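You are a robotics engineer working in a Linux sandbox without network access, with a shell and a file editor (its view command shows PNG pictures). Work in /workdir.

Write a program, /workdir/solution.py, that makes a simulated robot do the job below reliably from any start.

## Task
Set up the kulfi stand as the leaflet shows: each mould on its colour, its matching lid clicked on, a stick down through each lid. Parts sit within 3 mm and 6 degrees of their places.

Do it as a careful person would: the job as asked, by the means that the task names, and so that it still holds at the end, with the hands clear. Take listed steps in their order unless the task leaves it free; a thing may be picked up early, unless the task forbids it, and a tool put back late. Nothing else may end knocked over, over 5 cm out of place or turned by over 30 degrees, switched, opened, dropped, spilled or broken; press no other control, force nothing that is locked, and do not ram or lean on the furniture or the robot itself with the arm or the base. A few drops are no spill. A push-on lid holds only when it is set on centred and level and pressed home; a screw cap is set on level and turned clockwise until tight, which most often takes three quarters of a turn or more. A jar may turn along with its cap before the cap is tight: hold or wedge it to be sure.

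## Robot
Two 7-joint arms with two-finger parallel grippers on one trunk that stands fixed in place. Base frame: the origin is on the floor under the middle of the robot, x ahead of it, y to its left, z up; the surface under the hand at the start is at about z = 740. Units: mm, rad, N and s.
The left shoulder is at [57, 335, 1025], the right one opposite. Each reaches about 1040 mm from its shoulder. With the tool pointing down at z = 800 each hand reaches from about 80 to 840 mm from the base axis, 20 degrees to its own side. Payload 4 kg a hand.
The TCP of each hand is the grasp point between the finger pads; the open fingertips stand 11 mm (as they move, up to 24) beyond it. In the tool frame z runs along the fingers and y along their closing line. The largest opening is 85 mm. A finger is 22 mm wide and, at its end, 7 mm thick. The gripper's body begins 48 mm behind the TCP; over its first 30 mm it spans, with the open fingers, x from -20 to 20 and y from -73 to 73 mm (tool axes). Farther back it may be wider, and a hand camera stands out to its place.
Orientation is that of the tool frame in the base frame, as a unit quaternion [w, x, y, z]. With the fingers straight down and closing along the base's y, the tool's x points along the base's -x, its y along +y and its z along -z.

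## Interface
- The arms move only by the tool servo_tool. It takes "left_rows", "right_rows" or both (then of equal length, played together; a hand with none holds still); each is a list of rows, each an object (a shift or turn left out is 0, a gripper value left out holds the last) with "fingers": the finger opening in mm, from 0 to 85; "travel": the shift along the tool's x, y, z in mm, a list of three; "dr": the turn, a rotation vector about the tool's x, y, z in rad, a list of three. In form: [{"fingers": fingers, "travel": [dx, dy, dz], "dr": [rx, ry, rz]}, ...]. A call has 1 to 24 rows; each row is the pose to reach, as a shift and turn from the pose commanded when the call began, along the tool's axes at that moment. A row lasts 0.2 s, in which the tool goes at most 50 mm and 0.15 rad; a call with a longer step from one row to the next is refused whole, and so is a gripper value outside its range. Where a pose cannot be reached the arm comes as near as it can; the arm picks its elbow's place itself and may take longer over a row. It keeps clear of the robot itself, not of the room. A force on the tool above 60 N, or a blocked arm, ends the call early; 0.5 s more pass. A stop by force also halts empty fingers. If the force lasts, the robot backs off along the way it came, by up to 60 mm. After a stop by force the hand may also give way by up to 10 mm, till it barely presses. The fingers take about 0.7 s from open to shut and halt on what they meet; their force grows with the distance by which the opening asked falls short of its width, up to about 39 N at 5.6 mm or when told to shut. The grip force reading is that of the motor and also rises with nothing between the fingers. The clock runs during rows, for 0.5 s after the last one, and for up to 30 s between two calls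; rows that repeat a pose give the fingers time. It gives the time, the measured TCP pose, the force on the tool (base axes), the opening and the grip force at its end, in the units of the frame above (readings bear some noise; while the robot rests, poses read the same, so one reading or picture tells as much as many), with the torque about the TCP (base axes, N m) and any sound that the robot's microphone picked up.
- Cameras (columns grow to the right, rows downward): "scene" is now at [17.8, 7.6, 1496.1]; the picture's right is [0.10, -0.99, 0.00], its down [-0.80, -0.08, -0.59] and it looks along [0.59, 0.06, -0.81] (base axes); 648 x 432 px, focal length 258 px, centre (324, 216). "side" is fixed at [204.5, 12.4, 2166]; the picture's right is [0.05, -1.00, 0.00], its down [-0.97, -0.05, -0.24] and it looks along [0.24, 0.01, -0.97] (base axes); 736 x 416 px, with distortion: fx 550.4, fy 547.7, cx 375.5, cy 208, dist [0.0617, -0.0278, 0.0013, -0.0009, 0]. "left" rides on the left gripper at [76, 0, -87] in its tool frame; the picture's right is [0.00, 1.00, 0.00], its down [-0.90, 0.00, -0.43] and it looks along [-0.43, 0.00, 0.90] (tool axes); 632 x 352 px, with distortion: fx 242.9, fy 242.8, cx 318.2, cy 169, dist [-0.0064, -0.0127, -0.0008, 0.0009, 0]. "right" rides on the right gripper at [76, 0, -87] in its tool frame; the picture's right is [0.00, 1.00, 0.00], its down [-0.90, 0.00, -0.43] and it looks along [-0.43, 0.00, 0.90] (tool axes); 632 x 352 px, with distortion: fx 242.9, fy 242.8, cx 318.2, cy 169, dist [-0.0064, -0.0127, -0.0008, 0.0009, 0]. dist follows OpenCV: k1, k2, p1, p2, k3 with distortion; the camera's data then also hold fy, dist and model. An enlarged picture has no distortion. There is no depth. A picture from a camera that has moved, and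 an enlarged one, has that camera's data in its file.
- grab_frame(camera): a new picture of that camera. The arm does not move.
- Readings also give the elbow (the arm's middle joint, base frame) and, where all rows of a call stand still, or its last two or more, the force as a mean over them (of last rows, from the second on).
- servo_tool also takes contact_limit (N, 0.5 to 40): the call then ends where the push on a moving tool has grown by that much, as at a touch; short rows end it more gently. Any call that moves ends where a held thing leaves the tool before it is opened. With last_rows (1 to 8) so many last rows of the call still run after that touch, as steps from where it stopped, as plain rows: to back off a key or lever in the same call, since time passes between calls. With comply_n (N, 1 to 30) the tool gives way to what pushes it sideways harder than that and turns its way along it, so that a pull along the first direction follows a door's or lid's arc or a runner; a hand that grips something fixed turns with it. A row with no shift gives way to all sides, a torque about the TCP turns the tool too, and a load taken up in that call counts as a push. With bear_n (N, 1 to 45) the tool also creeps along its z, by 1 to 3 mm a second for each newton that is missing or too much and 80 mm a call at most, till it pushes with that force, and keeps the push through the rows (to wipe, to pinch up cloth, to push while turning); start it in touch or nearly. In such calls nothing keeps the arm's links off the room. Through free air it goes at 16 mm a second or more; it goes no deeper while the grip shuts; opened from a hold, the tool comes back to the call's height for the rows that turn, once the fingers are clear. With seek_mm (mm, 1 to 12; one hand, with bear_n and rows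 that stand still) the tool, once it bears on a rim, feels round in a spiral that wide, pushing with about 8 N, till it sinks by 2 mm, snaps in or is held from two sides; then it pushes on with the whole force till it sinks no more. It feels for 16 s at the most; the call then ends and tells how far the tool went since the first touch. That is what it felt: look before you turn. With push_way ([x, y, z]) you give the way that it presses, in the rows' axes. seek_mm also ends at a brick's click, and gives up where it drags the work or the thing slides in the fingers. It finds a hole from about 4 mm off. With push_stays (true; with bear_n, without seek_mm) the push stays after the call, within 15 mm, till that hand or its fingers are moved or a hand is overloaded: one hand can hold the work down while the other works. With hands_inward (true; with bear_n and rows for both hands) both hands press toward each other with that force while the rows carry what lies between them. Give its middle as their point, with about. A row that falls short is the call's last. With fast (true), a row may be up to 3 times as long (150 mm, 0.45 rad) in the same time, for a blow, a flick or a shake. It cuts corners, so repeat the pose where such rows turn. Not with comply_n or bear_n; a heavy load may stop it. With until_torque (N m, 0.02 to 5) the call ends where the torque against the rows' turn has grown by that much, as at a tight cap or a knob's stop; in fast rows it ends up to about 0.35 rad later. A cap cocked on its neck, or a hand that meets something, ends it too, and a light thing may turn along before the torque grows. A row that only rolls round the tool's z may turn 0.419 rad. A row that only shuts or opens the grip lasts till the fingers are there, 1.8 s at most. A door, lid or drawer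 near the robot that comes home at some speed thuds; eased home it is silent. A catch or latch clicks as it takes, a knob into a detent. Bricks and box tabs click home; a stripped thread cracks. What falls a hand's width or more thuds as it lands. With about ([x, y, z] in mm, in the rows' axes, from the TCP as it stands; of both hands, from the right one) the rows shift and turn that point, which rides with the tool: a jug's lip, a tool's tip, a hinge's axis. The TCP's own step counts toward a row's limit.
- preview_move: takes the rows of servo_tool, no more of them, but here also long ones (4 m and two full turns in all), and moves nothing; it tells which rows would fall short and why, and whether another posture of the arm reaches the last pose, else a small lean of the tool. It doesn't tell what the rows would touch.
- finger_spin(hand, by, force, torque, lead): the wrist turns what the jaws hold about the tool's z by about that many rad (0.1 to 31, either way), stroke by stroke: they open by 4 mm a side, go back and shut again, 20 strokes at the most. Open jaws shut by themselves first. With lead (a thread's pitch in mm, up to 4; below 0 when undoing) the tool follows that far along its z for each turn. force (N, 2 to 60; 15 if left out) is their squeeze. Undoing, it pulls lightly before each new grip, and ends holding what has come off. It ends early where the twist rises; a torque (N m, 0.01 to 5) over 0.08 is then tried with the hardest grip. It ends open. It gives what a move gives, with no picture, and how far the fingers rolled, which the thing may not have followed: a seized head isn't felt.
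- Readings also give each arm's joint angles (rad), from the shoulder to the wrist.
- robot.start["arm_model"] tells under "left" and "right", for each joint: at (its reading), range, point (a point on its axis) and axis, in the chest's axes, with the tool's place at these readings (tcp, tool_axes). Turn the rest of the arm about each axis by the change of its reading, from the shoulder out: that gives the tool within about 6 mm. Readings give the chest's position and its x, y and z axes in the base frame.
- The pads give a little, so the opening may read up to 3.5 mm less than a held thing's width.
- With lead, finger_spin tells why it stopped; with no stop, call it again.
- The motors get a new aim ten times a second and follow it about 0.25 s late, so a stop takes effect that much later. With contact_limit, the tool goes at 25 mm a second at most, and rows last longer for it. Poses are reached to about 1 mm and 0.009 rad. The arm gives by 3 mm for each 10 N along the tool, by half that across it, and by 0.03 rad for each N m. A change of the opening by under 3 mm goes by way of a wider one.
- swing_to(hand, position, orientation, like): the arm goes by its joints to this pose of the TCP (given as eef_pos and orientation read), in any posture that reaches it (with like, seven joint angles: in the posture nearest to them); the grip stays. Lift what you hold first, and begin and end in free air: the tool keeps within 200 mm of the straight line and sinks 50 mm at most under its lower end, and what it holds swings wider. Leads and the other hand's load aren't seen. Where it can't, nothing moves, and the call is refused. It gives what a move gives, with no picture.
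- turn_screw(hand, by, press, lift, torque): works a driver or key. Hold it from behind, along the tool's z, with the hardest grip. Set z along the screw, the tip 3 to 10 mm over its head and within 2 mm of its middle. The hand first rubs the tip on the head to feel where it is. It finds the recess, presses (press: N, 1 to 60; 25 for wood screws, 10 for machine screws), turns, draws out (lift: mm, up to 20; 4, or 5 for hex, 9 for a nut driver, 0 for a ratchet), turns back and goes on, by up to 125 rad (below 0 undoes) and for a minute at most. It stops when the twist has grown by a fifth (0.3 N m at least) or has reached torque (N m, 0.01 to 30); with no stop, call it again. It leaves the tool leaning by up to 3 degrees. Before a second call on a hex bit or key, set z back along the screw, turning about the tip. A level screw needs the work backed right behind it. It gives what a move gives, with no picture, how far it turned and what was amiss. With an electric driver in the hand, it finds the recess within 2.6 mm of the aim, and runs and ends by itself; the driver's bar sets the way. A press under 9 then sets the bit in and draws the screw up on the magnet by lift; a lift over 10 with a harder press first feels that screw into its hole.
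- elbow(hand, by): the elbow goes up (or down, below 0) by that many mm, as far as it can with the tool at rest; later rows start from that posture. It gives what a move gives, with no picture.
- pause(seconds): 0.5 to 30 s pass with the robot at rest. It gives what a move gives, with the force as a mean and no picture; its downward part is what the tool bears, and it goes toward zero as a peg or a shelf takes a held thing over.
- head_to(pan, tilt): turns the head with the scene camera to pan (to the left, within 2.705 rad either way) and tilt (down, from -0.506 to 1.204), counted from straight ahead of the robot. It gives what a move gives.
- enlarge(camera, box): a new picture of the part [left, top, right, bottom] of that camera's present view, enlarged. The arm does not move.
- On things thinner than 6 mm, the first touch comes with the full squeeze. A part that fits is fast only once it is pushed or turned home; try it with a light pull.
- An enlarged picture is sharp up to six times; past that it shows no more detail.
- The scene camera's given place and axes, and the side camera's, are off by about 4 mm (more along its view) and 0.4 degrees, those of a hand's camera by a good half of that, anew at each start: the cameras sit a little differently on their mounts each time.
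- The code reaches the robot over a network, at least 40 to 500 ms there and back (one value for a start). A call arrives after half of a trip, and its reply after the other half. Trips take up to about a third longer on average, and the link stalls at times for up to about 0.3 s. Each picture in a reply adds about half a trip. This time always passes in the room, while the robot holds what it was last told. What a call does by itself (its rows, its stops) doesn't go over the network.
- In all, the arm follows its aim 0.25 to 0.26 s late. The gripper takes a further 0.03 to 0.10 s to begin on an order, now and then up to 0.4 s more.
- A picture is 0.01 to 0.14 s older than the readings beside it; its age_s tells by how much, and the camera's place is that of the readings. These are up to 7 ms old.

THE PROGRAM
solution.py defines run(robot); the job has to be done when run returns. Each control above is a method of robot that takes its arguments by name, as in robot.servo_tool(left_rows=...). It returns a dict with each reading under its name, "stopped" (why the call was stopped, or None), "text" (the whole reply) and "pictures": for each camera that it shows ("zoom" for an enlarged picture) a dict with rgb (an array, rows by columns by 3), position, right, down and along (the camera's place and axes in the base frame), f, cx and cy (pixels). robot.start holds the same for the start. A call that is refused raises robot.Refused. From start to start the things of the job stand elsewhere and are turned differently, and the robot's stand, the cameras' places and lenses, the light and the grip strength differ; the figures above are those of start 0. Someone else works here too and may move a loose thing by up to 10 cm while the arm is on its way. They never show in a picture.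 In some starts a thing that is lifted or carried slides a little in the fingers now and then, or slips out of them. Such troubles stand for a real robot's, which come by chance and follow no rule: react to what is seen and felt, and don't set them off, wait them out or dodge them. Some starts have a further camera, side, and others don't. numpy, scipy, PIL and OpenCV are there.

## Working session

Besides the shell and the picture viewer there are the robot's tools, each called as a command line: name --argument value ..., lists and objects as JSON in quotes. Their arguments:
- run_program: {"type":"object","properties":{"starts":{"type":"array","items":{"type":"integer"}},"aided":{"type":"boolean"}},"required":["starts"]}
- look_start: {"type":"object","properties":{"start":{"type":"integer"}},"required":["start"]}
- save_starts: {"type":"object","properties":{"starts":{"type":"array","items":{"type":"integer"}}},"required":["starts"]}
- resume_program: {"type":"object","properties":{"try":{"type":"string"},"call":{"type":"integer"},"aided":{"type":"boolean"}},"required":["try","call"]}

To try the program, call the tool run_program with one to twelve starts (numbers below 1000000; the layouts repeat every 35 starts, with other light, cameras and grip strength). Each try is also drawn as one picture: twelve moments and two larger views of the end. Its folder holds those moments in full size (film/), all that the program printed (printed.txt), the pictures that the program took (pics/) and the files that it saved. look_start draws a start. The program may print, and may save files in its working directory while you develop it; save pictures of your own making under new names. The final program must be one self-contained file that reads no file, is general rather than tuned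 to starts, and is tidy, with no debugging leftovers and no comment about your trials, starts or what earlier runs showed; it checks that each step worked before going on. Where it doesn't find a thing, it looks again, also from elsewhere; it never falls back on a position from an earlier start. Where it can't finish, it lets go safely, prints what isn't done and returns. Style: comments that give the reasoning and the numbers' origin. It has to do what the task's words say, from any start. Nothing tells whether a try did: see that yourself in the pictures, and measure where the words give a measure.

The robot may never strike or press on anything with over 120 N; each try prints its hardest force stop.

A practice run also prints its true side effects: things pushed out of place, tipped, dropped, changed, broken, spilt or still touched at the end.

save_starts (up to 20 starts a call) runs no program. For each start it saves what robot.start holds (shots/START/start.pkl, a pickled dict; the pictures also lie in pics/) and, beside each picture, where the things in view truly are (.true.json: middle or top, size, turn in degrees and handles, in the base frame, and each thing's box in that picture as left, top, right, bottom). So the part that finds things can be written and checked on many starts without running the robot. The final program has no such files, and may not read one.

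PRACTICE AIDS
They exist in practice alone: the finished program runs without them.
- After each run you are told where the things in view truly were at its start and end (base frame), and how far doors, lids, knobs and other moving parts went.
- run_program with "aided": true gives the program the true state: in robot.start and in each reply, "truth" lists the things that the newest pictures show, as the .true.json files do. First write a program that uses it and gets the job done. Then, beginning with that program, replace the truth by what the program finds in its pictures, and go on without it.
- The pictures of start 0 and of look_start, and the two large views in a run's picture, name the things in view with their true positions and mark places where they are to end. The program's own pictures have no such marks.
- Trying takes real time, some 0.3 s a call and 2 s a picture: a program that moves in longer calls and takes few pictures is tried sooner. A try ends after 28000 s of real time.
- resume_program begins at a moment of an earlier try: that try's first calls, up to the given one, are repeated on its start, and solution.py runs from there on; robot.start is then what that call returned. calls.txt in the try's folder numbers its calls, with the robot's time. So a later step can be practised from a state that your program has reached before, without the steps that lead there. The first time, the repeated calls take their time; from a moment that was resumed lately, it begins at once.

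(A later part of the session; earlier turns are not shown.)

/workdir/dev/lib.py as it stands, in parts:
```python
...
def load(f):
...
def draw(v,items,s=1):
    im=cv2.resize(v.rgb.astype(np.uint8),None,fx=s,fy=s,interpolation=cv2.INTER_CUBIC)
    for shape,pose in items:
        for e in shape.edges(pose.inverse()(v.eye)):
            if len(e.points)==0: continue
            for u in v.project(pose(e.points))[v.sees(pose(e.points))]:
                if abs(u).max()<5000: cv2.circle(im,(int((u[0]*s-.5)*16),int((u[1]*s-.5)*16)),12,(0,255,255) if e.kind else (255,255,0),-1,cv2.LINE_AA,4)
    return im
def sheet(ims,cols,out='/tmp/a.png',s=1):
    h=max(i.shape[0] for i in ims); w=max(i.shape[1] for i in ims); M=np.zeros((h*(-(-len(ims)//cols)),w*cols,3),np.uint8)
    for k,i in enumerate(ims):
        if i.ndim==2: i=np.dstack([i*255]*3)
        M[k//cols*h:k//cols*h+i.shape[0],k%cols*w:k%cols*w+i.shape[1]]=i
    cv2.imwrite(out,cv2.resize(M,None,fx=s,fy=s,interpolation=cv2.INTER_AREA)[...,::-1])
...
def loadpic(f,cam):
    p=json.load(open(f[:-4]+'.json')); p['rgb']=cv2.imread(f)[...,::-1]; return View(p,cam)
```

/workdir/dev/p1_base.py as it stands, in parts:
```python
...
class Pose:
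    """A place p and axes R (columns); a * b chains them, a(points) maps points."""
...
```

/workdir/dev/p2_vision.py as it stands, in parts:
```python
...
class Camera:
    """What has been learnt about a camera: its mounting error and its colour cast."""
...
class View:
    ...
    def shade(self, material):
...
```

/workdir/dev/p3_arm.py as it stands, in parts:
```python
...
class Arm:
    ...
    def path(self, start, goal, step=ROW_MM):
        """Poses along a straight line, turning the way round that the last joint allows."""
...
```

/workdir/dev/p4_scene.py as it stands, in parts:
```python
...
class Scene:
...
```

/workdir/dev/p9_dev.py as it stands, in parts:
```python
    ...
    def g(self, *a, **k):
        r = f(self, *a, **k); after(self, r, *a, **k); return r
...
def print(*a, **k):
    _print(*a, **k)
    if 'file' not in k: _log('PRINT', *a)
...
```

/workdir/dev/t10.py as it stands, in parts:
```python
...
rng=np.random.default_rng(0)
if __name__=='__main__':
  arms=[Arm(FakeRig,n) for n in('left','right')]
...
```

```bash
cd /workdir && L=runs/013_start1/log.txt; grep -c short $L; grep short $L | head -8 | cut -c1-150; grep -m1 -A9 "press " $L | cut -c1-150; grep -B4 "PRINT The green mould" $L | cut -c1-150; awk '/fit .* stick/{f=1} f' $L | cut -c1-150 | grep -v short | head -70
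```

```text
89
[8 t34]    short [-1.1  0.3 -2.6] [-0.3 -0.1  0. ] rows 17 post 638 1.28 0.01 4.82
[11 t41]    short [ 2.2 -0.6  2.8] [ 0.2  0.3 -0.1] rows 18 post 481 0.46 0.02 3.16
[16 t54]    short [-1.9 -0.3 -3.4] [ 0.3 -0.3 -0.1] rows 18 post 490 1.32 0.01 4.78
[17 t55]    short [ 2.4 -0.2  0.3] [-0.1  0.1  0.2] rows 2 post 496 1.34 0.00 4.77
[19 t61]    short [-0.8  0.  -3.2] [ 0.2 -0.2  0.2] rows 17 post 637 1.27 0.00 1.38
[22 t67]    short [0.6 0.2 3.9] [-0.1  0.3 -0.2] rows 18 post 485 0.47 0.02 3.12
[30 t83]    short [1.3 1.5 0.9] [-0.1  0.1 -0.2] rows 5 post 554 0.86 0.00 3.41
[35 t91]    short [ 1.1 -1.2 -1.7] [-0.1 -0.  -0.2] rows 3 post 553 0.84 0.00 3.41
[188 t360]    press [574.2 -92.8 851.2] aim [573.9 -92.9 848.6] F [-0.2 -1.   5.6]
[189 t361]    press [574.5 -93.  851.2] aim [573.9 -92.9 847.1] F [-1.2  0.6  7.3]
[190 t362]    press [574.4 -92.5 851. ] aim [573.9 -92.9 845.6] F [-0.2  0.1  8.3]
[191 t364]   !! servo_tool None snap
[191 t364]    press [574.1 -93.1 850.1] aim [573.9 -92.9 844.1] F [-0.8 -0.4  9.7]
[192 t365]    press [574.2 -93.  850. ] aim [573.9 -92.9 842.6] F [-1.  -1.  13.3]
[193 t366]    press [574.5 -92.9 850. ] aim [573.9 -92.9 841.1] F [-1.3  0.1 13.8]
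[194 t368]    press [574.4 -92.8 850. ] aim [573.9 -92.9 839.6] F [-0.2 -0.8 15.8]
[195 t369]    press [574.1 -92.4 849.9] aim [573.9 -92.9 844.3] F [ 1.  -1.2  8.7]
[195 t369]   pressed True 849.9 [ 1.  -1.2  8.7]
[217 t407]    short [ 1.2 -1.2  2. ] [0.  0.2 0.1] rows 2 post 631 1.19 0.00 3.97
[219 t408]     fit 219 green lid [566.4  -2.8 854.9] d [-0.8  1.6 -0.4] tilt 0.2 sup 0.87 fill 0.97 n 146
[219 t408]   in hand [ 1.5 -1.  17.5] lean 0.0 0.1
[219 t408]     fit 219 green mould [572.8  33.2 793.6] d [-1.3  2.5 -0. ] tilt 0.6 sup 0.49 fill 0.95 n 94
[219 t408] PRINT The green mould is not where it was.
[333 t590]     fit 333 stick for the green mould [592.1 220.6 817.4] d [ 2.1 -0.5 -0.1] tilt 0.4 sup 1.00 fill 0.94 n 103
[337 t598]   sink to 879.8 at 878.4 touched False F [-0.4  0.6  1. ]
[338 t601]   grip 0 -> 6.1 F [ 0.4 -0.2 -0.8]
[339 t603] FETCHED stick for the green mould left lean -0 cost 0.0
[345 t611]     fit 345 stick for the green mould [560.7  35.1 928.4] d [-3.1  1.3 -1.4] tilt 1.7 sup 0.91 fill 0.72 n 93
[345 t611]   in hand [-4.5 -0.9 13.4] lean 1.5 0.1
[345 t611]     fit 345 green lid [574.1  33.2 832.8] d [0.3 0.1 0.2] tilt 0.1 sup 0.94 fill 1.00 n 156
[348 t616]   settle err [0.3 0.4 0.4] [ 0.3 -0.1 -0. ]
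[350 t623]   sink to 881.0 at 884.2 touched True F [ 0.4 -0.6  0. ]
[351 t625]   grip 16.0 -> 15.9 F [-0.2  0.1  0.3]
[355 t630]     fit 355 stand [574.2   1.  750.7] d [-0.4  0.5  0. ] tilt 0.0 sup 0.97 fill 1.00 n 122
[355 t630]     fit 355 stick for the green mould [573.5  32.8 820.4] d [-1.5 -0.3 -0.1] tilt 0.6 sup 1.00 fill 0.99 n 50
[355 t630] JUDGED stick for the green mould True [-0.7  0.8  0.2] tilt 0.6
[358 t634]     fit 358 stick for the orange mould [518.5 201.3 817.4] d [ 2.  -0.5 -0.1] tilt 0.4 sup 0.95 fill 0.74 n 103
[361 t642]   sink to 879.9 at 877.6 touched False F [-0.5  0.1  0.3]
[362 t644]   grip 0 -> 6.0 F [ 0.2 -0.1 -0.2]
[363 t646] FETCHED stick for the orange mould left lean -0 cost 0.0
[368 t653]     fit 368 stick for the orange mould [569.4 106.9 928. ] d [-0.9  2.4 -2.1] tilt 0.4 sup 0.84 fill 0.69 n 89
[368 t653]   in hand [-2.4  0.2 14. ] lean -0.2 -0.2
[368 t653]     fit 368 orange lid [575.2  95.7 832.9] d [-0.2  0.4 -0. ] tilt 0.1 sup 0.90 fill 1.00 n 156
[373 t660]   settle err [ 0.2 -0.2  0.9] [ 0.1  0.  -0.2]
[375 t668]   sink to 881.7 at 883.1 touched True F [0.2 0.1 0.6]
[376 t670]   grip 16.0 -> 15.9 F [0.4 0.3 0.5]
[380 t675]     fit 380 stand [574.3   1.  750.7] d [0.1 0.1 0. ] tilt 0.0 sup 1.00 fill 1.00 n 29
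[380 t675]     fit 380 stick for the orange mould [575.5  94.5 818.5] d [ 0.9 -0.3 -0.1] tilt 1.4 sup 0.82 fill 1.00 n 49
[380 t675] JUDGED stick for the orange mould True [ 1.1  0.4 -1.7] tilt 1.4
[383 t679]     fit 383 stick for the pink mould [665.8 239.9 817.4] d [ 2.3 -0.5 -0.1] tilt 0.4 sup 0.99 fill 0.97 n 103
[386 t686]   sink to 879.9 at 880.0 touched False F [0.2 0.  0.2]
[387 t688]   grip 0 -> 5.8 F [-0.6  0.   0.4]
[388 t690] FETCHED stick for the pink mould left lean -0 cost 0.1
[395 t701]     fit 395 stick for the pink mould [569.2 -18.3 929.8] d [ 0.2  0.1 -0. ] tilt 2.0 sup 0.47 fill 0.37 n 90
[395 t701]     fit 395 stick for the pink mould [569.4 -18.5 930.1] d [-2.   6.3 -0.2] tilt 1.9 sup 0.44 fill 0.38 n 89
[395 t701]     fit 395 stick for the pink mould [569.1 -17.7 930.5] d [ 2.3 -5.7  0.1] tilt 1.8 sup 0.48 fill 0.39 n 88
[395 t701]     fit 395 stick for the pink mould [572.8 -27.2 931.2] d [-1.6  5.9 -1.4] tilt 24.5 sup 0.18 fill 0.21 n 88
[395 t701]     fit 395 stick for the pink mould [563.1  -2.4 931.6] d [-0.7  1.3 -1. ] tilt 9.6 sup 0.64 fill 0.49 n 53
[395 t701] PRINT The stick for the pink mould does not sit in the fingers as it did.
[401 t708] SURVEY 398 missing [] [('stand', 574, 1, 751, 0), ('leaflet', 780, 17, 740, 0), ('board wit', 614, 281, 750, 0), ('board wit', 612, -269, 7
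[406 t720]     fit 406 stick for the pink mould [570.3 -20.  930.1] d [ 0.5 -0.1  0. ] tilt 1.6 sup 0.47 fill 0.39 n 90
[406 t720]     fit 406 stick for the pink mould [570.4 -20.2 930.5] d [-1.7  6.1 -0.2] tilt 1.9 sup 0.46 fill 0.39 n 90
[406 t720]     fit 406 stick for the pink mould [570.2 -19.7 930.7] d [ 2.7 -6.2  0.1] tilt 3.0 sup 0.70 fill 0.47 n 91
[406 t720]     fit 406 stick for the pink mould [573.6 -28.3 931.5] d [-1.5  6.2 -1.4] tilt 24.9 sup 0.19 fill 0.23 n 86
[406 t720]     fit 406 stick for the pink mould [564.7  -5.7 932.9] d [ 0.3 -0.5  0. ] tilt 9.8 sup 0.52 fill 0.51 n 54
[406 t720] PRINT The stick for the pink mould does not sit in the fingers as it did.
[414 t729] SURVEY 411 missing [] [('stand', 574, 1, 751, 0), ('leaflet', 780, 17, 740, 0), ('board wit', 614, 281, 750, 0), ('board wit', 612, -269, 7
[419 t741]     fit 419 stick for the pink mould [571.2 -20.8 929.2] d [ 0.4 -0.2  0. ] tilt 0.7 sup 0.49 fill 0.40 n 90
[419 t741]     fit 419 stick for the pink mould [571.3 -21.1 929.7] d [-1.8  5.9 -0.1] tilt 0.8 sup 0.49 fill 0.40 n 90
[419 t741]     fit 419 stick for the pink mould [570.9 -20.1 930.1] d [ 2.5 -6.   0.4] tilt 7.5 sup 0.67 fill 0.60 n 92
[419 t741]     fit 419 stick for the pink mould [574.6 -29.3 930.6] d [-1.5  5.9 -1.4] tilt 24.8 sup 0.20 fill 0.22 n 86
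[419 t741]     fit 419 stick for the pink mould [564.7  -3.9 931. ] d [-0.7  2.  -0.9] tilt 9.5 sup 0.55 fill 0.49 n 51
[419 t741]   in hand [ 6.4 -0.5 11.6] lean -7.7 0.3
[419 t741]     fit 419 pink lid [575.3 -29.3 833.2] d [ 0.5 -0.7 -0. ] tilt 0.2 sup 0.95 fill 0.96 n 157
[425 t753]   settle err [-0.4 -0.5 -0.1] [-0.3  0.2 -0. ]
[426 t755]   sink to 878.3 at 967.8 touched True F [0.1 0.4 0.4]
[429 t759]     fit 429 stick for the pink mould [564.6 -37.6 933.5] d [-0.2  0.7  2.1] tilt 2.9 sup 0.78 fill 0.72 n 85
[429 t759]     fit 429 stick for the pink mould [564.7 -37.5 932.2] d [-5.2 -3.4 -0.4] tilt 6.6 sup 0.72 fill 0.71 n 85
[429 t759]     fit 429 stick for the pink mould [564.3 -37.8 932.8] d [4.6 4.8 1.8] tilt 2.1 sup 0.65 fill 0.77 n 93
[429 t759]     fit 429 stick for the pink mould [568.1 -34.9 932.8] d [-8.1 -6.1 -3.1] tilt 23.5 sup 0.32 fill 0.47 n 85
[429 t759]     fit 429 stick for the pink mould [555.8 -46.3 930.8] d [ 2.9  2.  -1.4] tilt 26.2 sup 0.43 fill 1.00 n 51
[429 t759]   in hand [ 4.3 -0.8  9.2] lean -4.6 -0.2
[429 t759]     fit 429 pink lid [575.4 -29.1 833.3] d [0.1 0.2 0.1] tilt 0.3 sup 0.85 fill 1.00 n 143
[433 t766]   settle err [ 0.3 -0.1  1. ] [-0.1  0.1  0.1]
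[434 t768]   sink to 876.5 at 968.4 touched True F [0.4 0.7 1.4]
[437 t771]     fit 437 stick for the pink mould [565.3 -40.9 932.7] d [-0.5 -0.2  2.3] tilt 1.0 sup 0.79 fill 0.67 n 90
[437 t771]     fit 437 stick for the pink mould [565.6 -40.6 930.9] d [-4.2 -4.7 -0.5] tilt 4.8 sup 0.62 fill 0.63 n 85
[437 t771]     fit 437 stick for the pink mould [565.1 -41.2 932.3] d [3.3 4.4 1.9] tilt 1.0 sup 0.76 fill 0.68 n 90
[437 t771]     fit 437 stick for the pink mould [566.2 -39.8 931.2] d [ -8.8 -10.1  -3. ] tilt 14.4 sup 0.35 fill 0.44 n 84
[437 t771]     fit 437 stick for the pink mould [554.8 -53.6 930.7] d [-1.5 -1.6 -1.2] tilt 10.1 sup 0.51 fill 0.72 n 88
[437 t771]   in hand [ 4.6 -1.2  7. ] lean -5.3 -0.1
[437 t771]     fit 437 pink lid [575.3 -28.9 833.2] d [-0.1  0.2 -0. ] tilt 0.2 sup 0.88 fill 1.00 n 144
[442 t779]   settle err [-0.3 -0.2 -0. ] [0.  0.3 0.1]
```

```bash
cd /workdir && L=runs/013_start2/log.txt; grep -B5 -A10 '!! servo_tool stopped' $L | cut -c1-330 | head -24;  awk '/fit .* stick/{f=1} f' $L | cut -c1-150 | grep -v short | head -40; echo ---3; L=runs/013_start3/log.txt; grep -B2 "JUDGED.*False" $L | cut -c1-150; echo ---4;  L=runs/013_start4/log.txt; grep -B2 "JUDGED.*False" $L | cut -c1-150; awk '/fit .* stick/{f=1} f' $L | cut -c1-150 | grep -v short | head -14
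```

```text
[57 t113]     fit 57 pink mould [ 660.8 -385.3  782.3] d [ 1.8 -1.4 -0.2] tilt 0.1 sup 0.97 fill 1.00 n 163
[60 t119]   sink to 828.0 at 826.8 touched False F [-0.5 -0.1 -0.5]
[61 t121]   grip 0 -> 43.7 F [0.4 0.4 0.2]
[62 t123] FETCHED pink mould right lean -0 cost 0.0
[63 t124]    short [-1.4  1.2 -1.4] [ 0.1 -0.3 -0.3] rows 4 post 643 1.32 0.00 2.63
[65 t128]   !! servo_tool stopped in row 9 (right hand): the held thing left the tool; the commanded pose is now the measured one None
[65 t128] PRINT The right arm was stopped: stopped in row 9 (right hand): the held thing left the tool; the commanded pose is now the measured one.
[66 t132]    short [-2.2 -4.   1.4] [-0.3 -0.4 -0.7] rows 14 post 493 1.33 0.00 4.77
[71 t133] SURVEY 68 missing [] [('stand', 451, 25, 751, 0), ('leaflet', 777, 8, 740, 0), ('board wit', 612, 271, 750, 0), ('board wit', 591, -272, 750, 0), ('orange mo', 394, -367, 782, 1), ('green mou', 395, -284, 782, 1), ('pink moul', 592, -244, 792, 1), ('blue moul', 672, -97, 782, 2), ('orange li', 402, -136, 746, 1), ('gre
[72 t141]    short [-2.3  1.2  1.8] [-0.1  0.2  0.1] rows 10 post 391 0.76 0.01 2.84
[75 t142]     fit 75 green mould [ 396.  -285.5  782.1] d [ 1.4 -1.8 -0.3] tilt 0.1 sup 0.96 fill 0.99 n 162
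[75 t142]     fit 74 orange mould [ 395.3 -368.1  782.2] d [ 1.6 -1.6 -0.3] tilt 0.6 sup 0.94 fill 1.00 n 108
[75 t142]     fit 74 orange mould [ 395.4 -368.   782.4] d [ 0.1  0.1 -0.1] tilt 0.7 sup 0.94 fill 1.00 n 108
[78 t148]   sink to 827.8 at 827.1 touched False F [-0.2 -0.2 -0.2]
[79 t150]   grip 0 -> 43.5 F [-0.3 -0.3  0.8]
[80 t152] FETCHED green mould right lean -0 cost 0.0
--
[358 t592]     fit 358 stick for the pink mould [466.3  17.3 928.7] d [-9.2  1.2 -0.2] tilt 1.1 sup 0.45 fill 0.45 n 86
[358 t592]     fit 358 stick for the pink mould [465.2  17.4 929. ] d [ 3.1 -0.9  0.1] tilt 1.0 sup 0.50 fill 0.46 n 86
[358 t592]     fit 358 stick for the pink mould [481.3  15.  930.6] d [-2.8  0.5 -0.6] tilt 24.2 sup 0.14 fill 0.23 n 92
[358 t592]     fit 358 stick for the pink mould [464.3  17.6 930.7] d [10.9 -2.2 -0.4] tilt 1.1 sup 0.69 fill 0.47 n 83
[358 t592] PRINT The stick for the pink mould does not sit in the fingers as it did.
[360 t598]   !! servo_tool stopped in row 12 (left hand): the held thing left the tool; the commanded pose is now the measured one thud
[316 t525]     fit 316 stick for the orange mould [514.  191.7 817.4] d [-0.6 -0.5 -0.1] tilt 0.4 sup 0.96 fill 0.76 n 103
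[319 t532]   sink to 879.9 at 880.5 touched False F [-0.3  0.2  0.7]
[320 t534]   grip 0 -> 5.8 F [-0.4 -0.2 -1.1]
[321 t535] FETCHED stick for the orange mould left lean -0 cost 0.0
[327 t542]     fit 327 stick for the orange mould [351.2  62.9 929.6] d [-2.3 -0.  -1.1] tilt 1.1 sup 0.90 fill 0.67 n 89
[327 t542]   in hand [-3.4  0.7 13.1] lean 1.3 0.2
[327 t542]     fit 327 orange lid [365.   56.9 832.5] d [-1.3  0.1  0. ] tilt 0.1 sup 0.92 fill 1.00 n 155
[329 t546]   settle err [-0.3 -0.5  1.4] [-0.2  0.   0.2]
[331 t553]   sink to 880.7 at 885.3 touched True F [0.3 0.1 0.2]
[332 t554]   grip 16.0 -> 16.2 F [-0.9  0.6 -0.2]
[336 t559]     fit 336 stand [451.3  25.8 750.7] d [-0.9 -0.1  0. ] tilt 0.0 sup 0.94 fill 1.00 n 51
[336 t559]     fit 336 stick for the orange mould [364.8  56.  821.6] d [ 0.8  0.2 -0.2] tilt 0.7 sup 0.80 fill 0.67 n 50
[336 t559] JUDGED stick for the orange mould False [ 0.8 -1.9  1.4] tilt 0.7
[336 t559] PRINT The stick for the orange mould does not sit right.
[343 t566] SURVEY 340 missing ['stick for the orange mould'] [('stand', 451, 26, 751, 0), ('leaflet', 777, 8, 740, 0), ('board wit', 612, 271, 750, 0)
[347 t574]     fit 347 stick for the pink mould [660.8 230.3 817.3] d [-0.7 -0.6 -0.2] tilt 0.7 sup 0.97 fill 0.99 n 103
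[350 t581]   sink to 879.8 at 878.8 touched False F [-0.1  0.9 -0.3]
[351 t583]   grip 0 -> 5.7 F [-0.5  2.6 -0.5]
[353 t586] FETCHED stick for the pink mould left lean -0 cost 0.0
[358 t592]     fit 358 stick for the pink mould [465.6  17.4 928.4] d [-3.1  0.2 -0. ] tilt 1.8 sup 0.51 fill 0.44 n 87
[358 t592]     fit 358 stick for the pink mould [466.3  17.3 928.7] d [-9.2  1.2 -0.2] tilt 1.1 sup 0.45 fill 0.45 n 86
[358 t592]     fit 358 stick for the pink mould [465.2  17.4 929. ] d [ 3.1 -0.9  0.1] tilt 1.0 sup 0.50 fill 0.46 n 86
[358 t592]     fit 358 stick for the pink mould [481.3  15.  930.6] d [-2.8  0.5 -0.6] tilt 24.2 sup 0.14 fill 0.23 n 92
[358 t592]     fit 358 stick for the pink mould [464.3  17.6 930.7] d [10.9 -2.2 -0.4] tilt 1.1 sup 0.69 fill 0.47 n 83
[358 t592] PRINT The stick for the pink mould does not sit in the fingers as it did.
[360 t598]   !! servo_tool stopped in row 12 (left hand): the held thing left the tool; the commanded pose is now the measured one thud
---3
[220 t356]     fit 220 stand [575.4  50.4 750.7] d [-0.6  0.7  0. ] tilt 0.0 sup 0.99 fill 1.00 n 82
[220 t356]     fit 220 green lid [577.9  81.5 832.6] d [ 0.2 -0.3  0.8] tilt 0.3 sup 0.88 fill 1.00 n 173
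[220 t356] JUDGED green lid False [ 2.3  0.1 -0.7] tilt 0.3
--
[256 t409]     fit 256 stand [575.7  50.1 750.7] d [ 0.3 -0.3  0. ] tilt 0.0 sup 1.00 fill 1.00 n 30
[256 t409]     fit 256 orange lid [577.5 142.7 832.1] d [-0.5  0.3  0.4] tilt 0.4 sup 0.85 fill 1.00 n 174
[256 t409] JUDGED orange lid False [ 2.3 -0.4 -1.1] tilt 0.4
---4
[150 t241]     fit 150 stand [576.   51.1 750.7] d [0.3 0.2 0. ] tilt 0.0 sup 0.97 fill 1.00 n 29
[150 t241]     fit 150 orange mould [576.1 141.8 793.9] d [-0.2 -0.5  1.4] tilt 0.3 sup 0.89 fill 0.99 n 109
[150 t241] JUDGED orange mould False [ 0.4 -2.3  0.7] tilt 0.3
[319 t455]     fit 319 stick for the orange mould [518.5 255.4 817.4] d [ 4.1 -1.4 -0.1] tilt 0.7 sup 0.99 fill 0.74 n 104
[323 t461]   sink to 879.8 at 880.1 touched False F [-1.2  0.5 -0.7]
[324 t462]   grip 0 -> 5.4 F [0.4 0.4 0.6]
[325 t464] FETCHED stick for the orange mould left lean -0 cost 0.0
[330 t469]     fit 330 stick for the orange mould [561.2 148.1 928.6] d [-2.   1.5  0.4] tilt 0.7 sup 0.78 fill 0.67 n 88
[330 t469]     fit 330 stick for the orange mould [563.9 147.5 926.5] d [-6.   2.1 -2.2] tilt 15.6 sup 0.57 fill 0.67 n 83
[330 t469]     fit 330 stick for the orange mould [561.6 148.  931.4] d [5.1 0.2 2.8] tilt 4.6 sup 0.87 fill 0.70 n 86
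[330 t469]   in hand [ 2.  -1.   8.8] lean -4.3 -0.1
[330 t469]     fit 330 orange lid [575.4 144.8 833.2] d [ 0.6 -0.2  0.1] tilt 0.2 sup 0.96 fill 0.96 n 159
[332 t471]    press [573.2 144.6 978.8] aim [572.6 144.3 978.9] F [0.9 0.2 3. ]
[332 t471]   settle err [ 0.4 -0.4 -0.1] [-0.3  0.1 -0.2]
[333 t472]   sink to 876.4 at 979.0 touched True F [-0.1 -0.6  2.3]
[336 t475]     fit 336 stick for the orange mould [564.  146.6 932.1] d [ 0.6 -0.3  2.1] tilt 3.4 sup 0.85 fill 0.67 n 81
[336 t475]   in hand [-0.1 -1.   6.6] lean -1.0 0.0
```

```bash
cd /workdir/dev && cat > show.py <<'E'
from lib import *
import sys
SH={t.name:t.shape for t in Scene().things}
def getview(run,n):
    d=glob.glob(f'{_d}/../runs/{run}*')[0] if not os.path.isdir(run) else run
    F={f['n']:f for f in pickle.load(open(d+'/fits.pkl','rb'))}; f=F[n]
    cam=Camera(); cam.error=f['fits'][-1][-1] if f['fits'] else f['error']; cam.table=f['table'] if f['table'] is not None else [g['table'] for g in F.values() if g['name']==f['name']][-1]
    v=loadpic(glob.glob(d+'/pics/%03d_*.png'%n)[0],cam); v.hidden=cv2.imdecode(f['hidden'],0); v.tool=f['tool'] and Pose(*f['tool']); v.fits=f['fits']; v.truth=f.get('truth'); v.name=f['name']
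    return v
import lib; _d=lib._d
if __name__=='__main__':
    ims=[]; mat=None
    for a in sys.argv[1:]:
        if a.startswith('m='): mat=a[2:]; continue
        run,ns=a.split(':')
        for n in ns.split(','):
            v=getview(run,int(n)); best={}
            for f in v.fits:
                if f[0] not in best or f[5]>best[f[0]][5]: best[f[0]]=f
            im=draw(v,[(SH[k],Pose(f[3],f[4])) for k,f in best.items()])
            c,_=cv2.findContours(v.hidden,cv2.RETR_LIST,cv2.CHAIN_APPROX_NONE); cv2.drawContours(im,c,-1,(255,0,0),1)
            cv2.putText(im,f'{run}:{n}',(5,15),0,.5,(255,255,255)); ims.append(im)
            if mat: ims.append(v.shade(mat))
    sheet(ims,2)
E
python3 show.py m=bamboo 013_start1:345,395 013_start4:330
```

```text
Traceback (most recent call last):
  File "/workdir/dev/show.py", line 17, in <module>
    v=getview(run,int(n)); best={}
  File "/workdir/dev/show.py", line 8, in getview
    v=loadpic(glob.glob(d+'/pics/%03d_*.png'%n)[0],cam); v.hidden=cv2.imdecode(f['hidden'],0); v.tool=f['tool'] and Pose(*f['tool']); v.fits=f['fits']; v.truth=f.get('truth'); v.name=f['name']
              ~~~~~~~~~~~~~~~~~~~~~~~~~~~~~~~~~^^^
IndexError: list index out of range
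```

View /tmp/a.png

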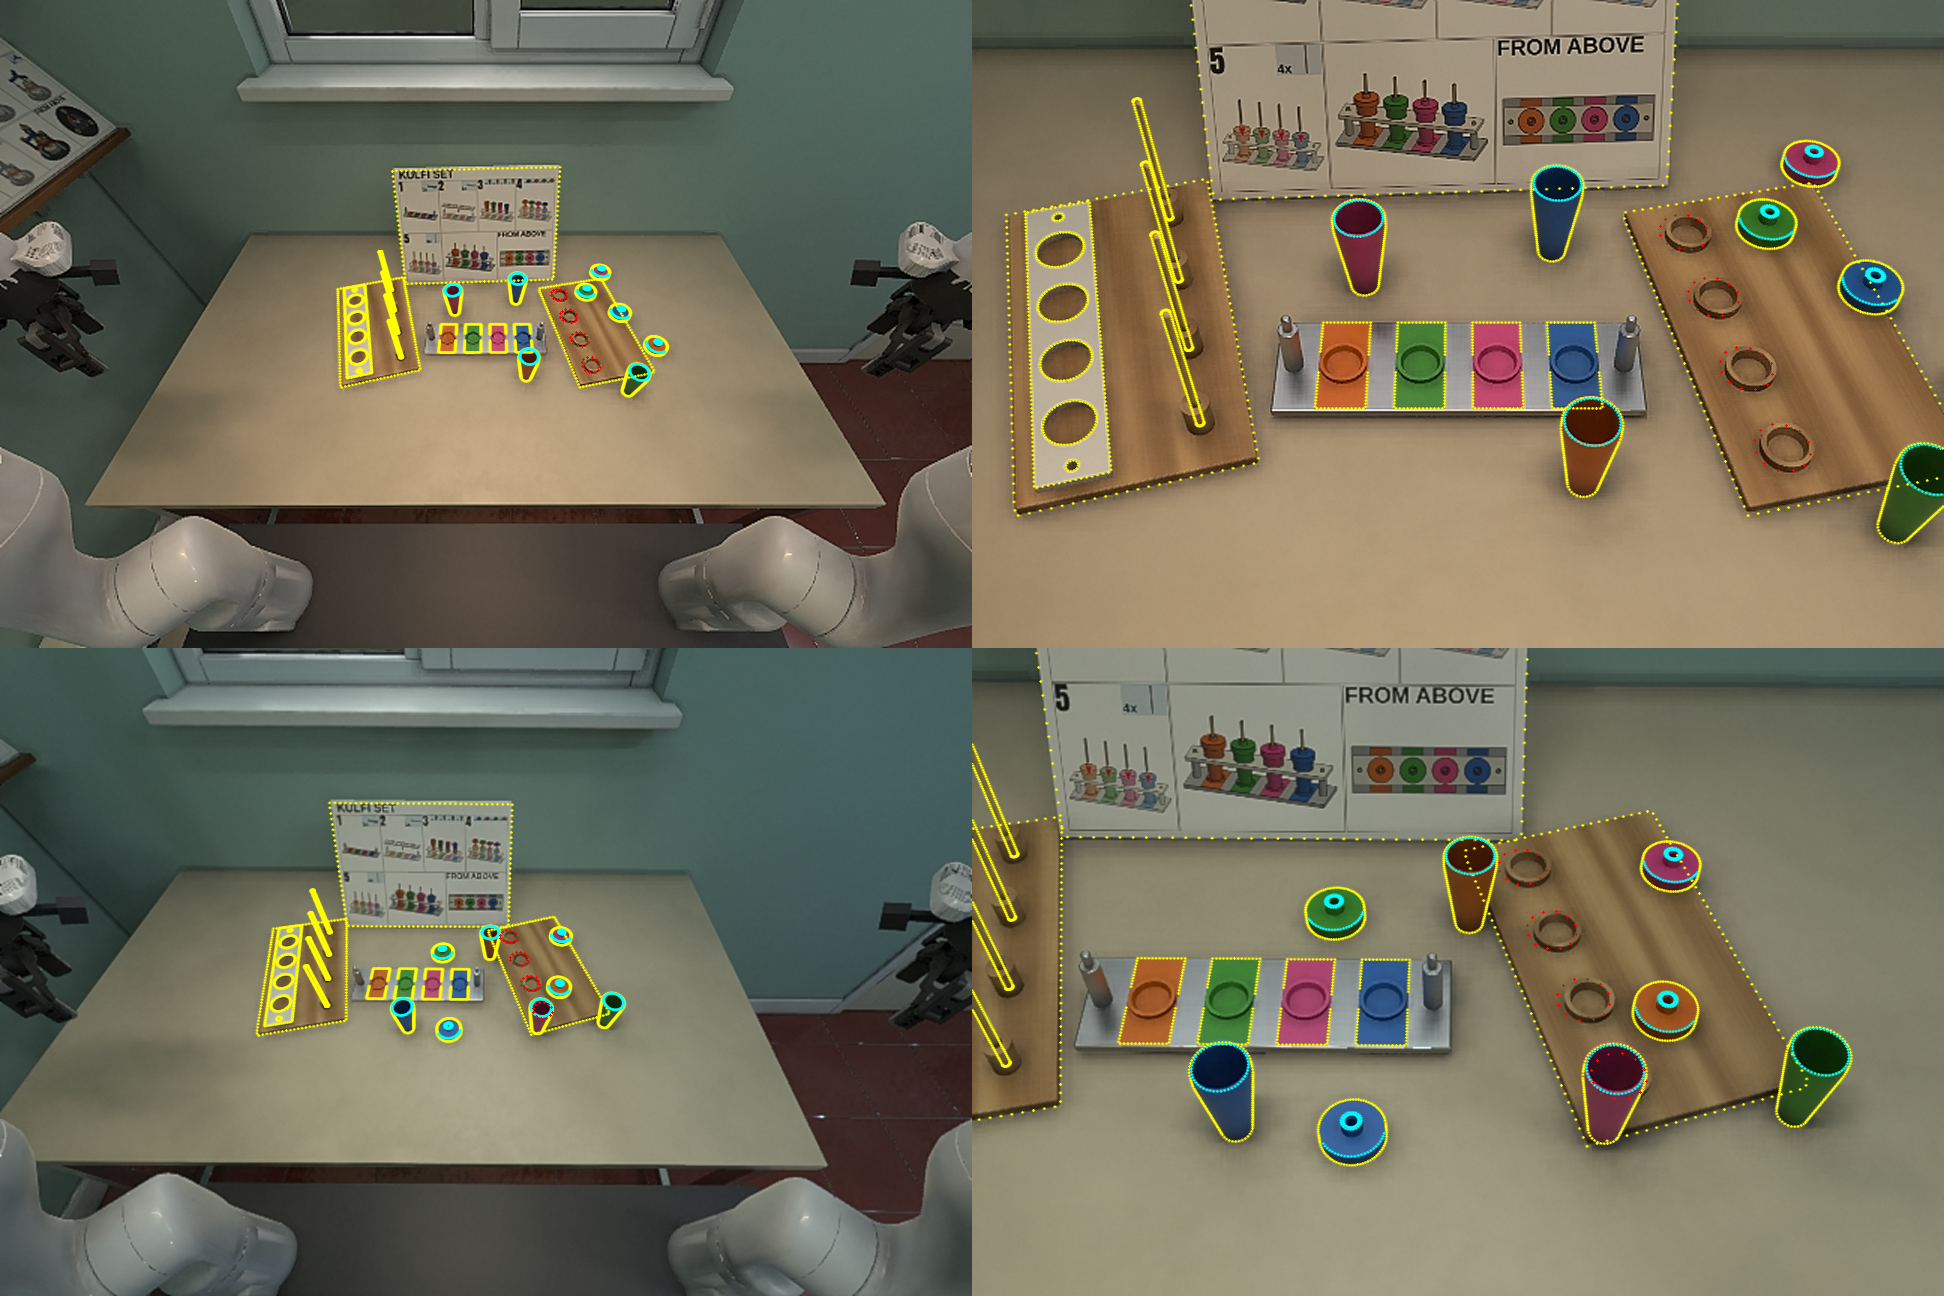

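```bash
cd /workdir && ls runs/013_start1/pics | grep png | tr '\n' ' '; du -sh runs/013_start1; df -h /workdir | tail -1; python3 -c "
import pickle
print([f['n'] for f in pickle.load(open('runs/013_start1/fits.pkl','rb'))])"
```

```text
000_left.png 000_right.png 000_scene.png 000_side.png 006_scene.png 007_zoom.png 008_zoom.png 009_zoom.png 013_zoom.png 017_zoom.png 020_zoom.png 028_zoom.png 032_zoom.png 035_zoom.png 038_left.png 039_zoom.png 056_zoom.png 072_zoom.png 076_left.png 077_zoom.png 094_zoom.png 104_zoom.png 109_right.png 110_zoom.png 124_zoom.png 134_zoom.png 141_left.png 142_zoom.png 155_zoom.png 164_zoom.png 170_right.png 171_zoom.png 184_zoom.png 195_zoom.png 200_right.png 201_zoom.png 214_zoom.png 235_zoom.png 239_right.png 241_zoom.png 256_zoom.png 261_scene.png 262_zoom.png 263_zoom.png 264_zoom.png 269_zoom.png 291_zoom.png 296_right.png 297_zoom.png 308_zoom.png 331_zoom.png 335_right.png 336_zoom.png 348_zoom.png 369_zoom.png 375_left.png 376_zoom.png 389_zoom.png 399_zoom.png 401_left.png 402_zoom.png 413_zoom.png 426_zoom.png 428_left.png 429_zoom.png 441_zoom.png 444_scene.png 445_zoom.png 446_zoom.png 447_zoom.png 452_zoom.png 457_scene.png 458_zoom.png 459_zoom.png 460_zoom.png 465_zoom.png 475_zoom.png 484_zoom.png 493_zoom.png 503_zoom.png 513_zoom.png 526_zoom.png 531_scene.png 532_zoom.png 533_zoom.png 534_zoom.png 28M	runs/013_start1
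/dev/vda        252G  2.1G   80G   3% /
[4, 5, 6, 7, 10, 13, 15, 21, 24, 26, 28, 29, 43, 56, 59, 60, 74, 83, 87, 88, 100, 109, 115, 116, 127, 135, 140, 141, 153, 163, 168, 169, 180, 200, 204, 205, 219, 224, 225, 226, 227, 232, 253, 257, 258, 269, 290, 294, 295, 306, 326, 332, 333, 345, 355, 357, 358, 368, 380, 382, 383, 395, 398, 399, 400, 401, 406, 411, 412, 413, 414, 419, 429, 437, 446, 456, 465, 478, 482, 483, 484, 485]
```

```bash
cd /workdir/dev && sed -i "s|glob.glob(d+'/pics/%03d_\*.png'%n)\[0\]|sorted((p for p in glob.glob(d+'/pics/*.png') if '/000_' not in p),key=lambda p:int(os.path.basename(p).split('_')[0]))[sorted(F).index(n)]|" show.py && python3 show.py m=bamboo 013_start1:345,395 013_start4:330
```

```text
(no output)
```

View /tmp/a.png

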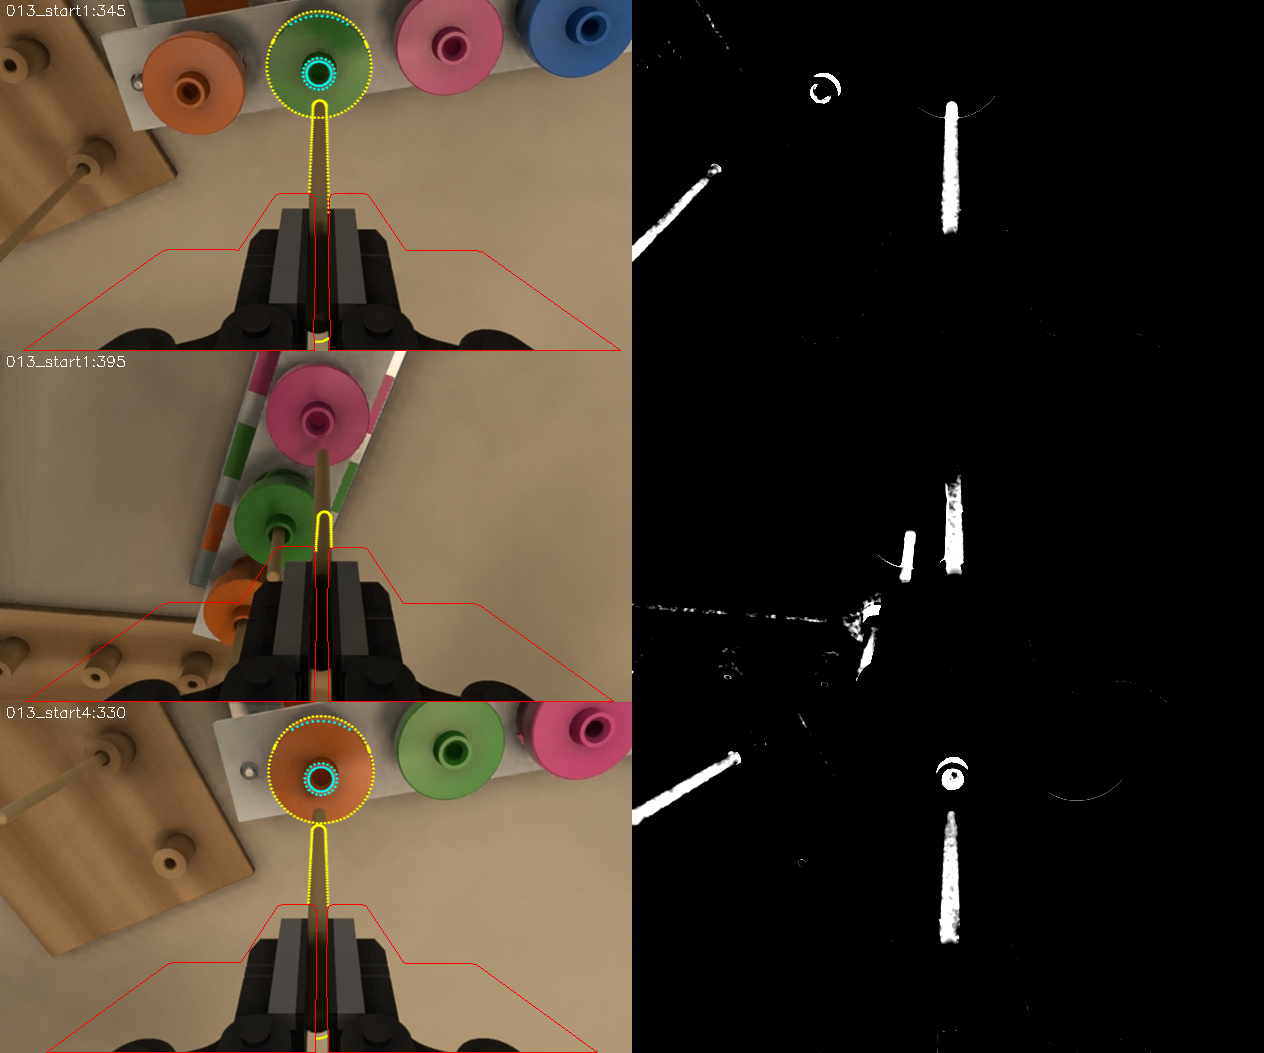

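```bash
cd /workdir && L=runs/013_start3/log.txt; grep -E "FETCHED|in hand|settle|JUDGED|fit [0-9]+ (stand|holder)|pressed" $L | cut -c1-125 | sed 's/ tilt 0.0//; s/\[[0-9]* t[0-9]*\] *//' | head -62; cd dev; python3 show.py 013_start3:$(grep -m2 -E "in hand" ../$L | tail -1 | sed 's/\[\([0-9]*\) .*/\1/'),220 013_start4:150 013_start1:219
```

```text
fit 9 stand [575.9  50.  750.7] d [ 2.2 -0.3  0. ] sup 0.93 fill 1.00 n 857
fit 16 stand [575.1  49.5 750.7] d [-0.8 -0.5  0. ] sup 0.97 fill 1.00 n 857
fit 23 holder [602.9 368.2 753. ] d [ 2.3  1.  -0.9] tilt 0.3 sup 1.00 fill 1.00 n 402
FETCHED holder left lean -0 cost 1.2
fit 32 holder [660.   47.8 836.1] d [ 0.5 -1.3 -0.2] tilt 0.3 sup 0.80 fill 0.74 n 301
fit 32 holder [659.4  48.8 833.7] d [-0.1 -1.4 -2.7] tilt 3.1 sup 0.42 fill 0.75 n 316
fit 32 holder [660.   47.8 836.1] d [ 0.5 -0.3 -0.3] tilt 0.3 sup 0.80 fill 0.74 n 301
fit 32 holder [659.4  54.2 834.3] d [-0.1  2.6 -2.5] tilt 19.4 sup 0.21 fill 0.74 n 308
fit 32 holder [660.   47.8 836.1] d [ 0.5  1.1 -0.7] tilt 0.3 sup 0.79 fill 0.74 n 301
in hand [-1.3  0.5 19.4] lean -0.1 -0.0
fit 32 stand [575.4  49.2 750.7] d [ 0.4 -0.3  0. ] sup 0.93 fill 1.00 n 144
settle err [-0.1 -0.3 -0. ] [0.  0.2 0.1]
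fit 40 stand [575.   49.5 750.7] d [-0.5  0.3 -0. ] sup 0.97 fill 0.98 n 148
fit 40 holder [575.2  49.5 799.9] d [-0.1  0.3  0.1] tilt 0.2 sup 1.00 fill 1.00 n 391
JUDGED holder True [ 0.2  0.1 -1.1] tilt 0.2
FETCHED blue mould right lean -0 cost 0.0
in hand [ 0.8 -1.1  8.3] lean 0.0 -0.1
fit 53 stand [576.1  50.  750.7] d [ 1.1  0.5 -0. ] sup 0.99 fill 1.00 n 113
settle err [-0.1  0.3  0.4] [-0.1 -0.   0.2]
fit 60 stand [576.3  50.3 750.7] d [ 0.2  0.3 -0. ] sup 1.00 fill 1.00 n 76
JUDGED blue mould True [ 0.8 -1.1  0.3] tilt 0.5
FETCHED green mould left lean -0 cost 0.0
in hand [0.7 0.5 9.1] lean 0.1 -0.3
fit 73 stand [575.6  49.9 750.7] d [-0.7 -0.4  0. ] sup 0.98 fill 1.00 n 112
settle err [-0.2  0.4  0.8] [-0.2  0.1 -0.1]
fit 81 stand [575.5  49.8 750.7] d [-0.1 -0.1 -0. ] sup 0.76 fill 0.99 n 87
JUDGED green mould True [ 0.9 -0.2  0.2] tilt 0.2
FETCHED pink mould left lean -5 cost 0.3
in hand [-1.8 -0.2 10.1] lean -5.1 0.1
fit 94 stand [575.5  49.7 750.7] d [-0.  -0.1  0. ] sup 0.99 fill 1.00 n 83
settle err [-0.2 -0.1 -0.1] [-0.2 -0.2  0.1]
fit 103 stand [575.7  50.  750.7] d [0.2 0.3 0. ] sup 0.78 fill 1.00 n 60
JUDGED pink mould True [ 0.5 -0.3  0.7] tilt 0.2
FETCHED orange mould left lean -5 cost 0.6
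in hand [-0.9 -0.3 11.2] lean -5.2 0.4
fit 117 stand [575.8  49.8 750.7] d [ 0.2 -0.2 -0. ] sup 0.98 fill 1.00 n 63
settle err [ 0.3  0.4 -0. ] [ 0.  -0.1  0.2]
fit 125 stand [576.   50.  750.7] d [ 0.2  0.2 -0. ] sup 0.81 fill 1.00 n 32
JUDGED orange mould True [ 0.7 -0.3  0.4] tilt 0.2
FETCHED pink lid right lean -0 cost 0.1
in hand [-1.1 -0.8 16.4] lean 0.1 0.5
settle err [-0.4  0.3  0.1] [ 0.  -0.1 -0.1]
pressed True 849.1 [ 1.  -0.4  7.2]
fit 158 stand [575.5  50.2 750.7] d [-0.5  0.2  0. ] sup 0.93 fill 1.00 n 56
JUDGED pink lid True [ 0.3  2.1 -0.3] tilt 0.4
FETCHED blue lid right lean -0 cost 0.2
in hand [-0.  -1.7 18. ] lean 0.3 -0.1
settle err [ 0.  -0.5  0.9] [ 0.1 -0.   0. ]
pressed True 850.4 [0.8 0.4 8.9]
fit 191 stand [576.1  49.7 750.7] d [ 0.6 -0.5 -0. ] sup 1.00 fill 1.00 n 61
JUDGED blue lid True [ 2.1  0.5 -0.2] tilt 0.3
FETCHED green lid right lean 8 cost 2.2
in hand [-5.6 -1.3 17.9] lean 11.0 -2.5
settle err [-0.   0.1  0.1] [-0.1  0.  -0.1]
pressed True 848.3 [-0.4  0.2  8.6]
fit 220 stand [575.4  50.4 750.7] d [-0.6  0.7  0. ] sup 0.99 fill 1.00 n 82
JUDGED green lid False [ 2.3  0.1 -0.7] tilt 0.3
FETCHED orange lid right lean 32 cost 3.2
in hand [ 3.7 -1.5 16.5] lean 25.7 -3.3
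settle err [ 0.2 -0.3 -0.6] [-0.3 -0.  -0.2]
pressed True 848.2 [-0.9  0.3  8.8]
fit 256 stand [575.7  50.1 750.7] d [ 0.3 -0.3  0. ] sup 1.00 fill 1.00 n 30
```

View /tmp/a.png

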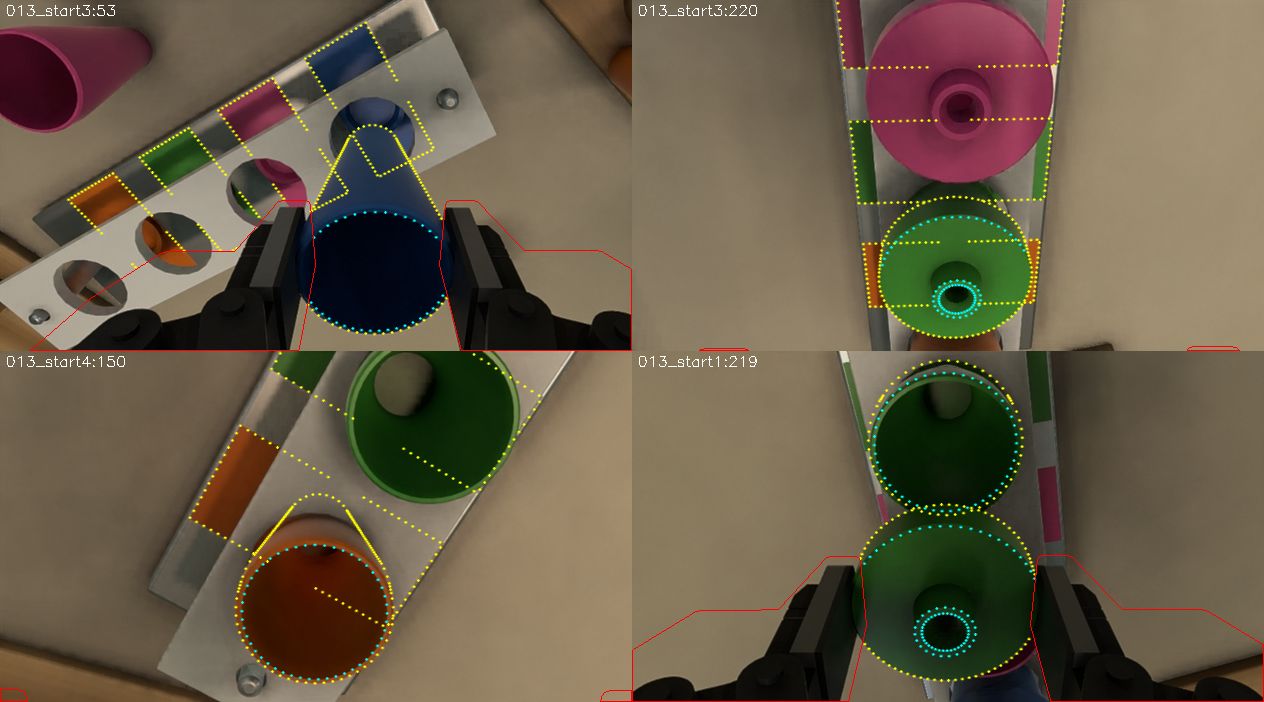

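```bash
cd /workdir && L=runs/013_start3/log.txt; awk '/FETCHED pink lid/{f=1} f' $L | grep -vE "short|SURVEY|grip " | cut -c1-125 | sed 's/\[[0-9]* t[0-9]*\] *//' | head -42
```

```text
FETCHED pink lid right lean -0 cost 0.1
fit 140 pink lid [557.9 -13.4 857. ] d [-1.2 -0.6  0.7] tilt 0.6 sup 0.87 fill 1.00 n 145
in hand [-1.1 -0.8 16.4] lean 0.1 0.5
fit 140 pink mould [575.5  20.4 793.6] d [-1.   1.7 -0.3] tilt 0.4 sup 0.95 fill 1.00 n 100
settle err [-0.4  0.3  0.1] [ 0.  -0.1 -0.1]
sink to 846.6 at 850.5 touched True F [-0.2 -0.4  0.7]
press [577.   21.6 850.3] aim [576.6  20.8 849. ] F [-0.4  0.5  3.7]
press [576.7  21.7 850.3] aim [576.6  20.8 847.5] F [0.5 0.1 4.4]
press [576.7  22.  850.2] aim [576.6  20.8 846. ] F [ 0.3 -0.9  5.9]
press [577.3  22.6 850.1] aim [576.6  20.8 844.5] F [ 0.  -0.7  8.7]
press [577.4  22.5 850. ] aim [576.6  20.8 843. ] F [-0.1 -1.4  9.8]
!! servo_tool None snap
press [577.8  22.5 849.1] aim [576.6  20.8 841.5] F [ 0.3 -0.7 11.1]
press [577.8  22.7 849. ] aim [576.6  20.8 840. ] F [-0.7 -0.3 12.8]
press [578.   22.9 849. ] aim [576.6  20.8 838.5] F [-0.9 -0.9 15.2]
press [577.8  22.8 849.1] aim [576.6  20.8 843.1] F [ 1.  -0.4  7.2]
pressed True 849.1 [ 1.  -0.4  7.2]
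fit 158 stand [575.5  50.2 750.7] d [-0.5  0.2  0. ] tilt 0.0 sup 0.93 fill 1.00 n 56
fit 158 pink lid [575.7  21.3 832.9] d [-0.8 -1.1  0.2] tilt 0.4 sup 0.82 fill 1.00 n 170
JUDGED pink lid True [ 0.3  2.1 -0.3] tilt 0.4
fit 163 blue lid [ 715.5 -334.2  745.9] d [ 0.9  0.5 -0.1] tilt 0.3 sup 0.95 fill 1.00 n 170
fit 162 orange lid [ 777.2 -241.   750.3] d [ 0.5  2.7 -0.7] tilt 13.8 sup 0.75 fill 1.00 n 40
fit 162 orange lid [ 777.8 -240.8  751. ] d [ 0.6  0.2 -0. ] tilt 17.6 sup 0.90 fill 1.00 n 41
sink to 763.0 at 763.5 touched False F [-0.3  0.9 -0.8]
FETCHED blue lid right lean -0 cost 0.2
fit 172 blue lid [557.4 -11.3 861.7] d [ 1.4  0.9 -0.9] tilt 0.4 sup 0.90 fill 1.00 n 149
in hand [-0.  -1.7 18. ] lean 0.3 -0.1
fit 172 blue mould [576.7 -43.4 793.3] d [ 0.8  0.5 -0.2] tilt 0.7 sup 0.90 fill 0.94 n 105
settle err [ 0.  -0.5  0.9] [ 0.1 -0.   0. ]
sink to 848.2 at 852.1 touched True F [-0.4  0.8  0.6]
press [575.2 -44.3 851.9] aim [575.2 -43.9 850.6] F [-0.5 -0.4  2.8]
press [575.5 -44.1 851.9] aim [575.2 -43.9 849.1] F [ 0.1 -0.6  3.6]
press [575.6 -44.  851.6] aim [575.2 -43.9 847.6] F [-1.1  0.1  6.4]
press [576.7 -43.8 851.4] aim [575.2 -43.9 846.1] F [-0.8 -1.1  8.3]
press [576.8 -43.5 851.2] aim [575.2 -43.9 844.6] F [-0.7 -0.3 10.2]
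!! servo_tool None snap
press [576.3 -43.7 850.3] aim [575.2 -43.9 843.1] F [-1.1 -0.7 11.6]
press [576.6 -43.6 850.3] aim [575.2 -43.9 841.6] F [-1.1 -0.5 13.3]
press [577.1 -43.5 850.3] aim [575.2 -43.9 840.1] F [-1.9 -0.4 14.9]
press [576.8 -43.5 850.4] aim [575.2 -43.9 844.6] F [0.8 0.4 8.9]
pressed True 850.4 [0.8 0.4 8.9]
fit 191 stand [576.1  49.7 750.7] d [ 0.6 -0.5 -0. ] tilt 0.0 sup 1.00 fill 1.00 n 61
```

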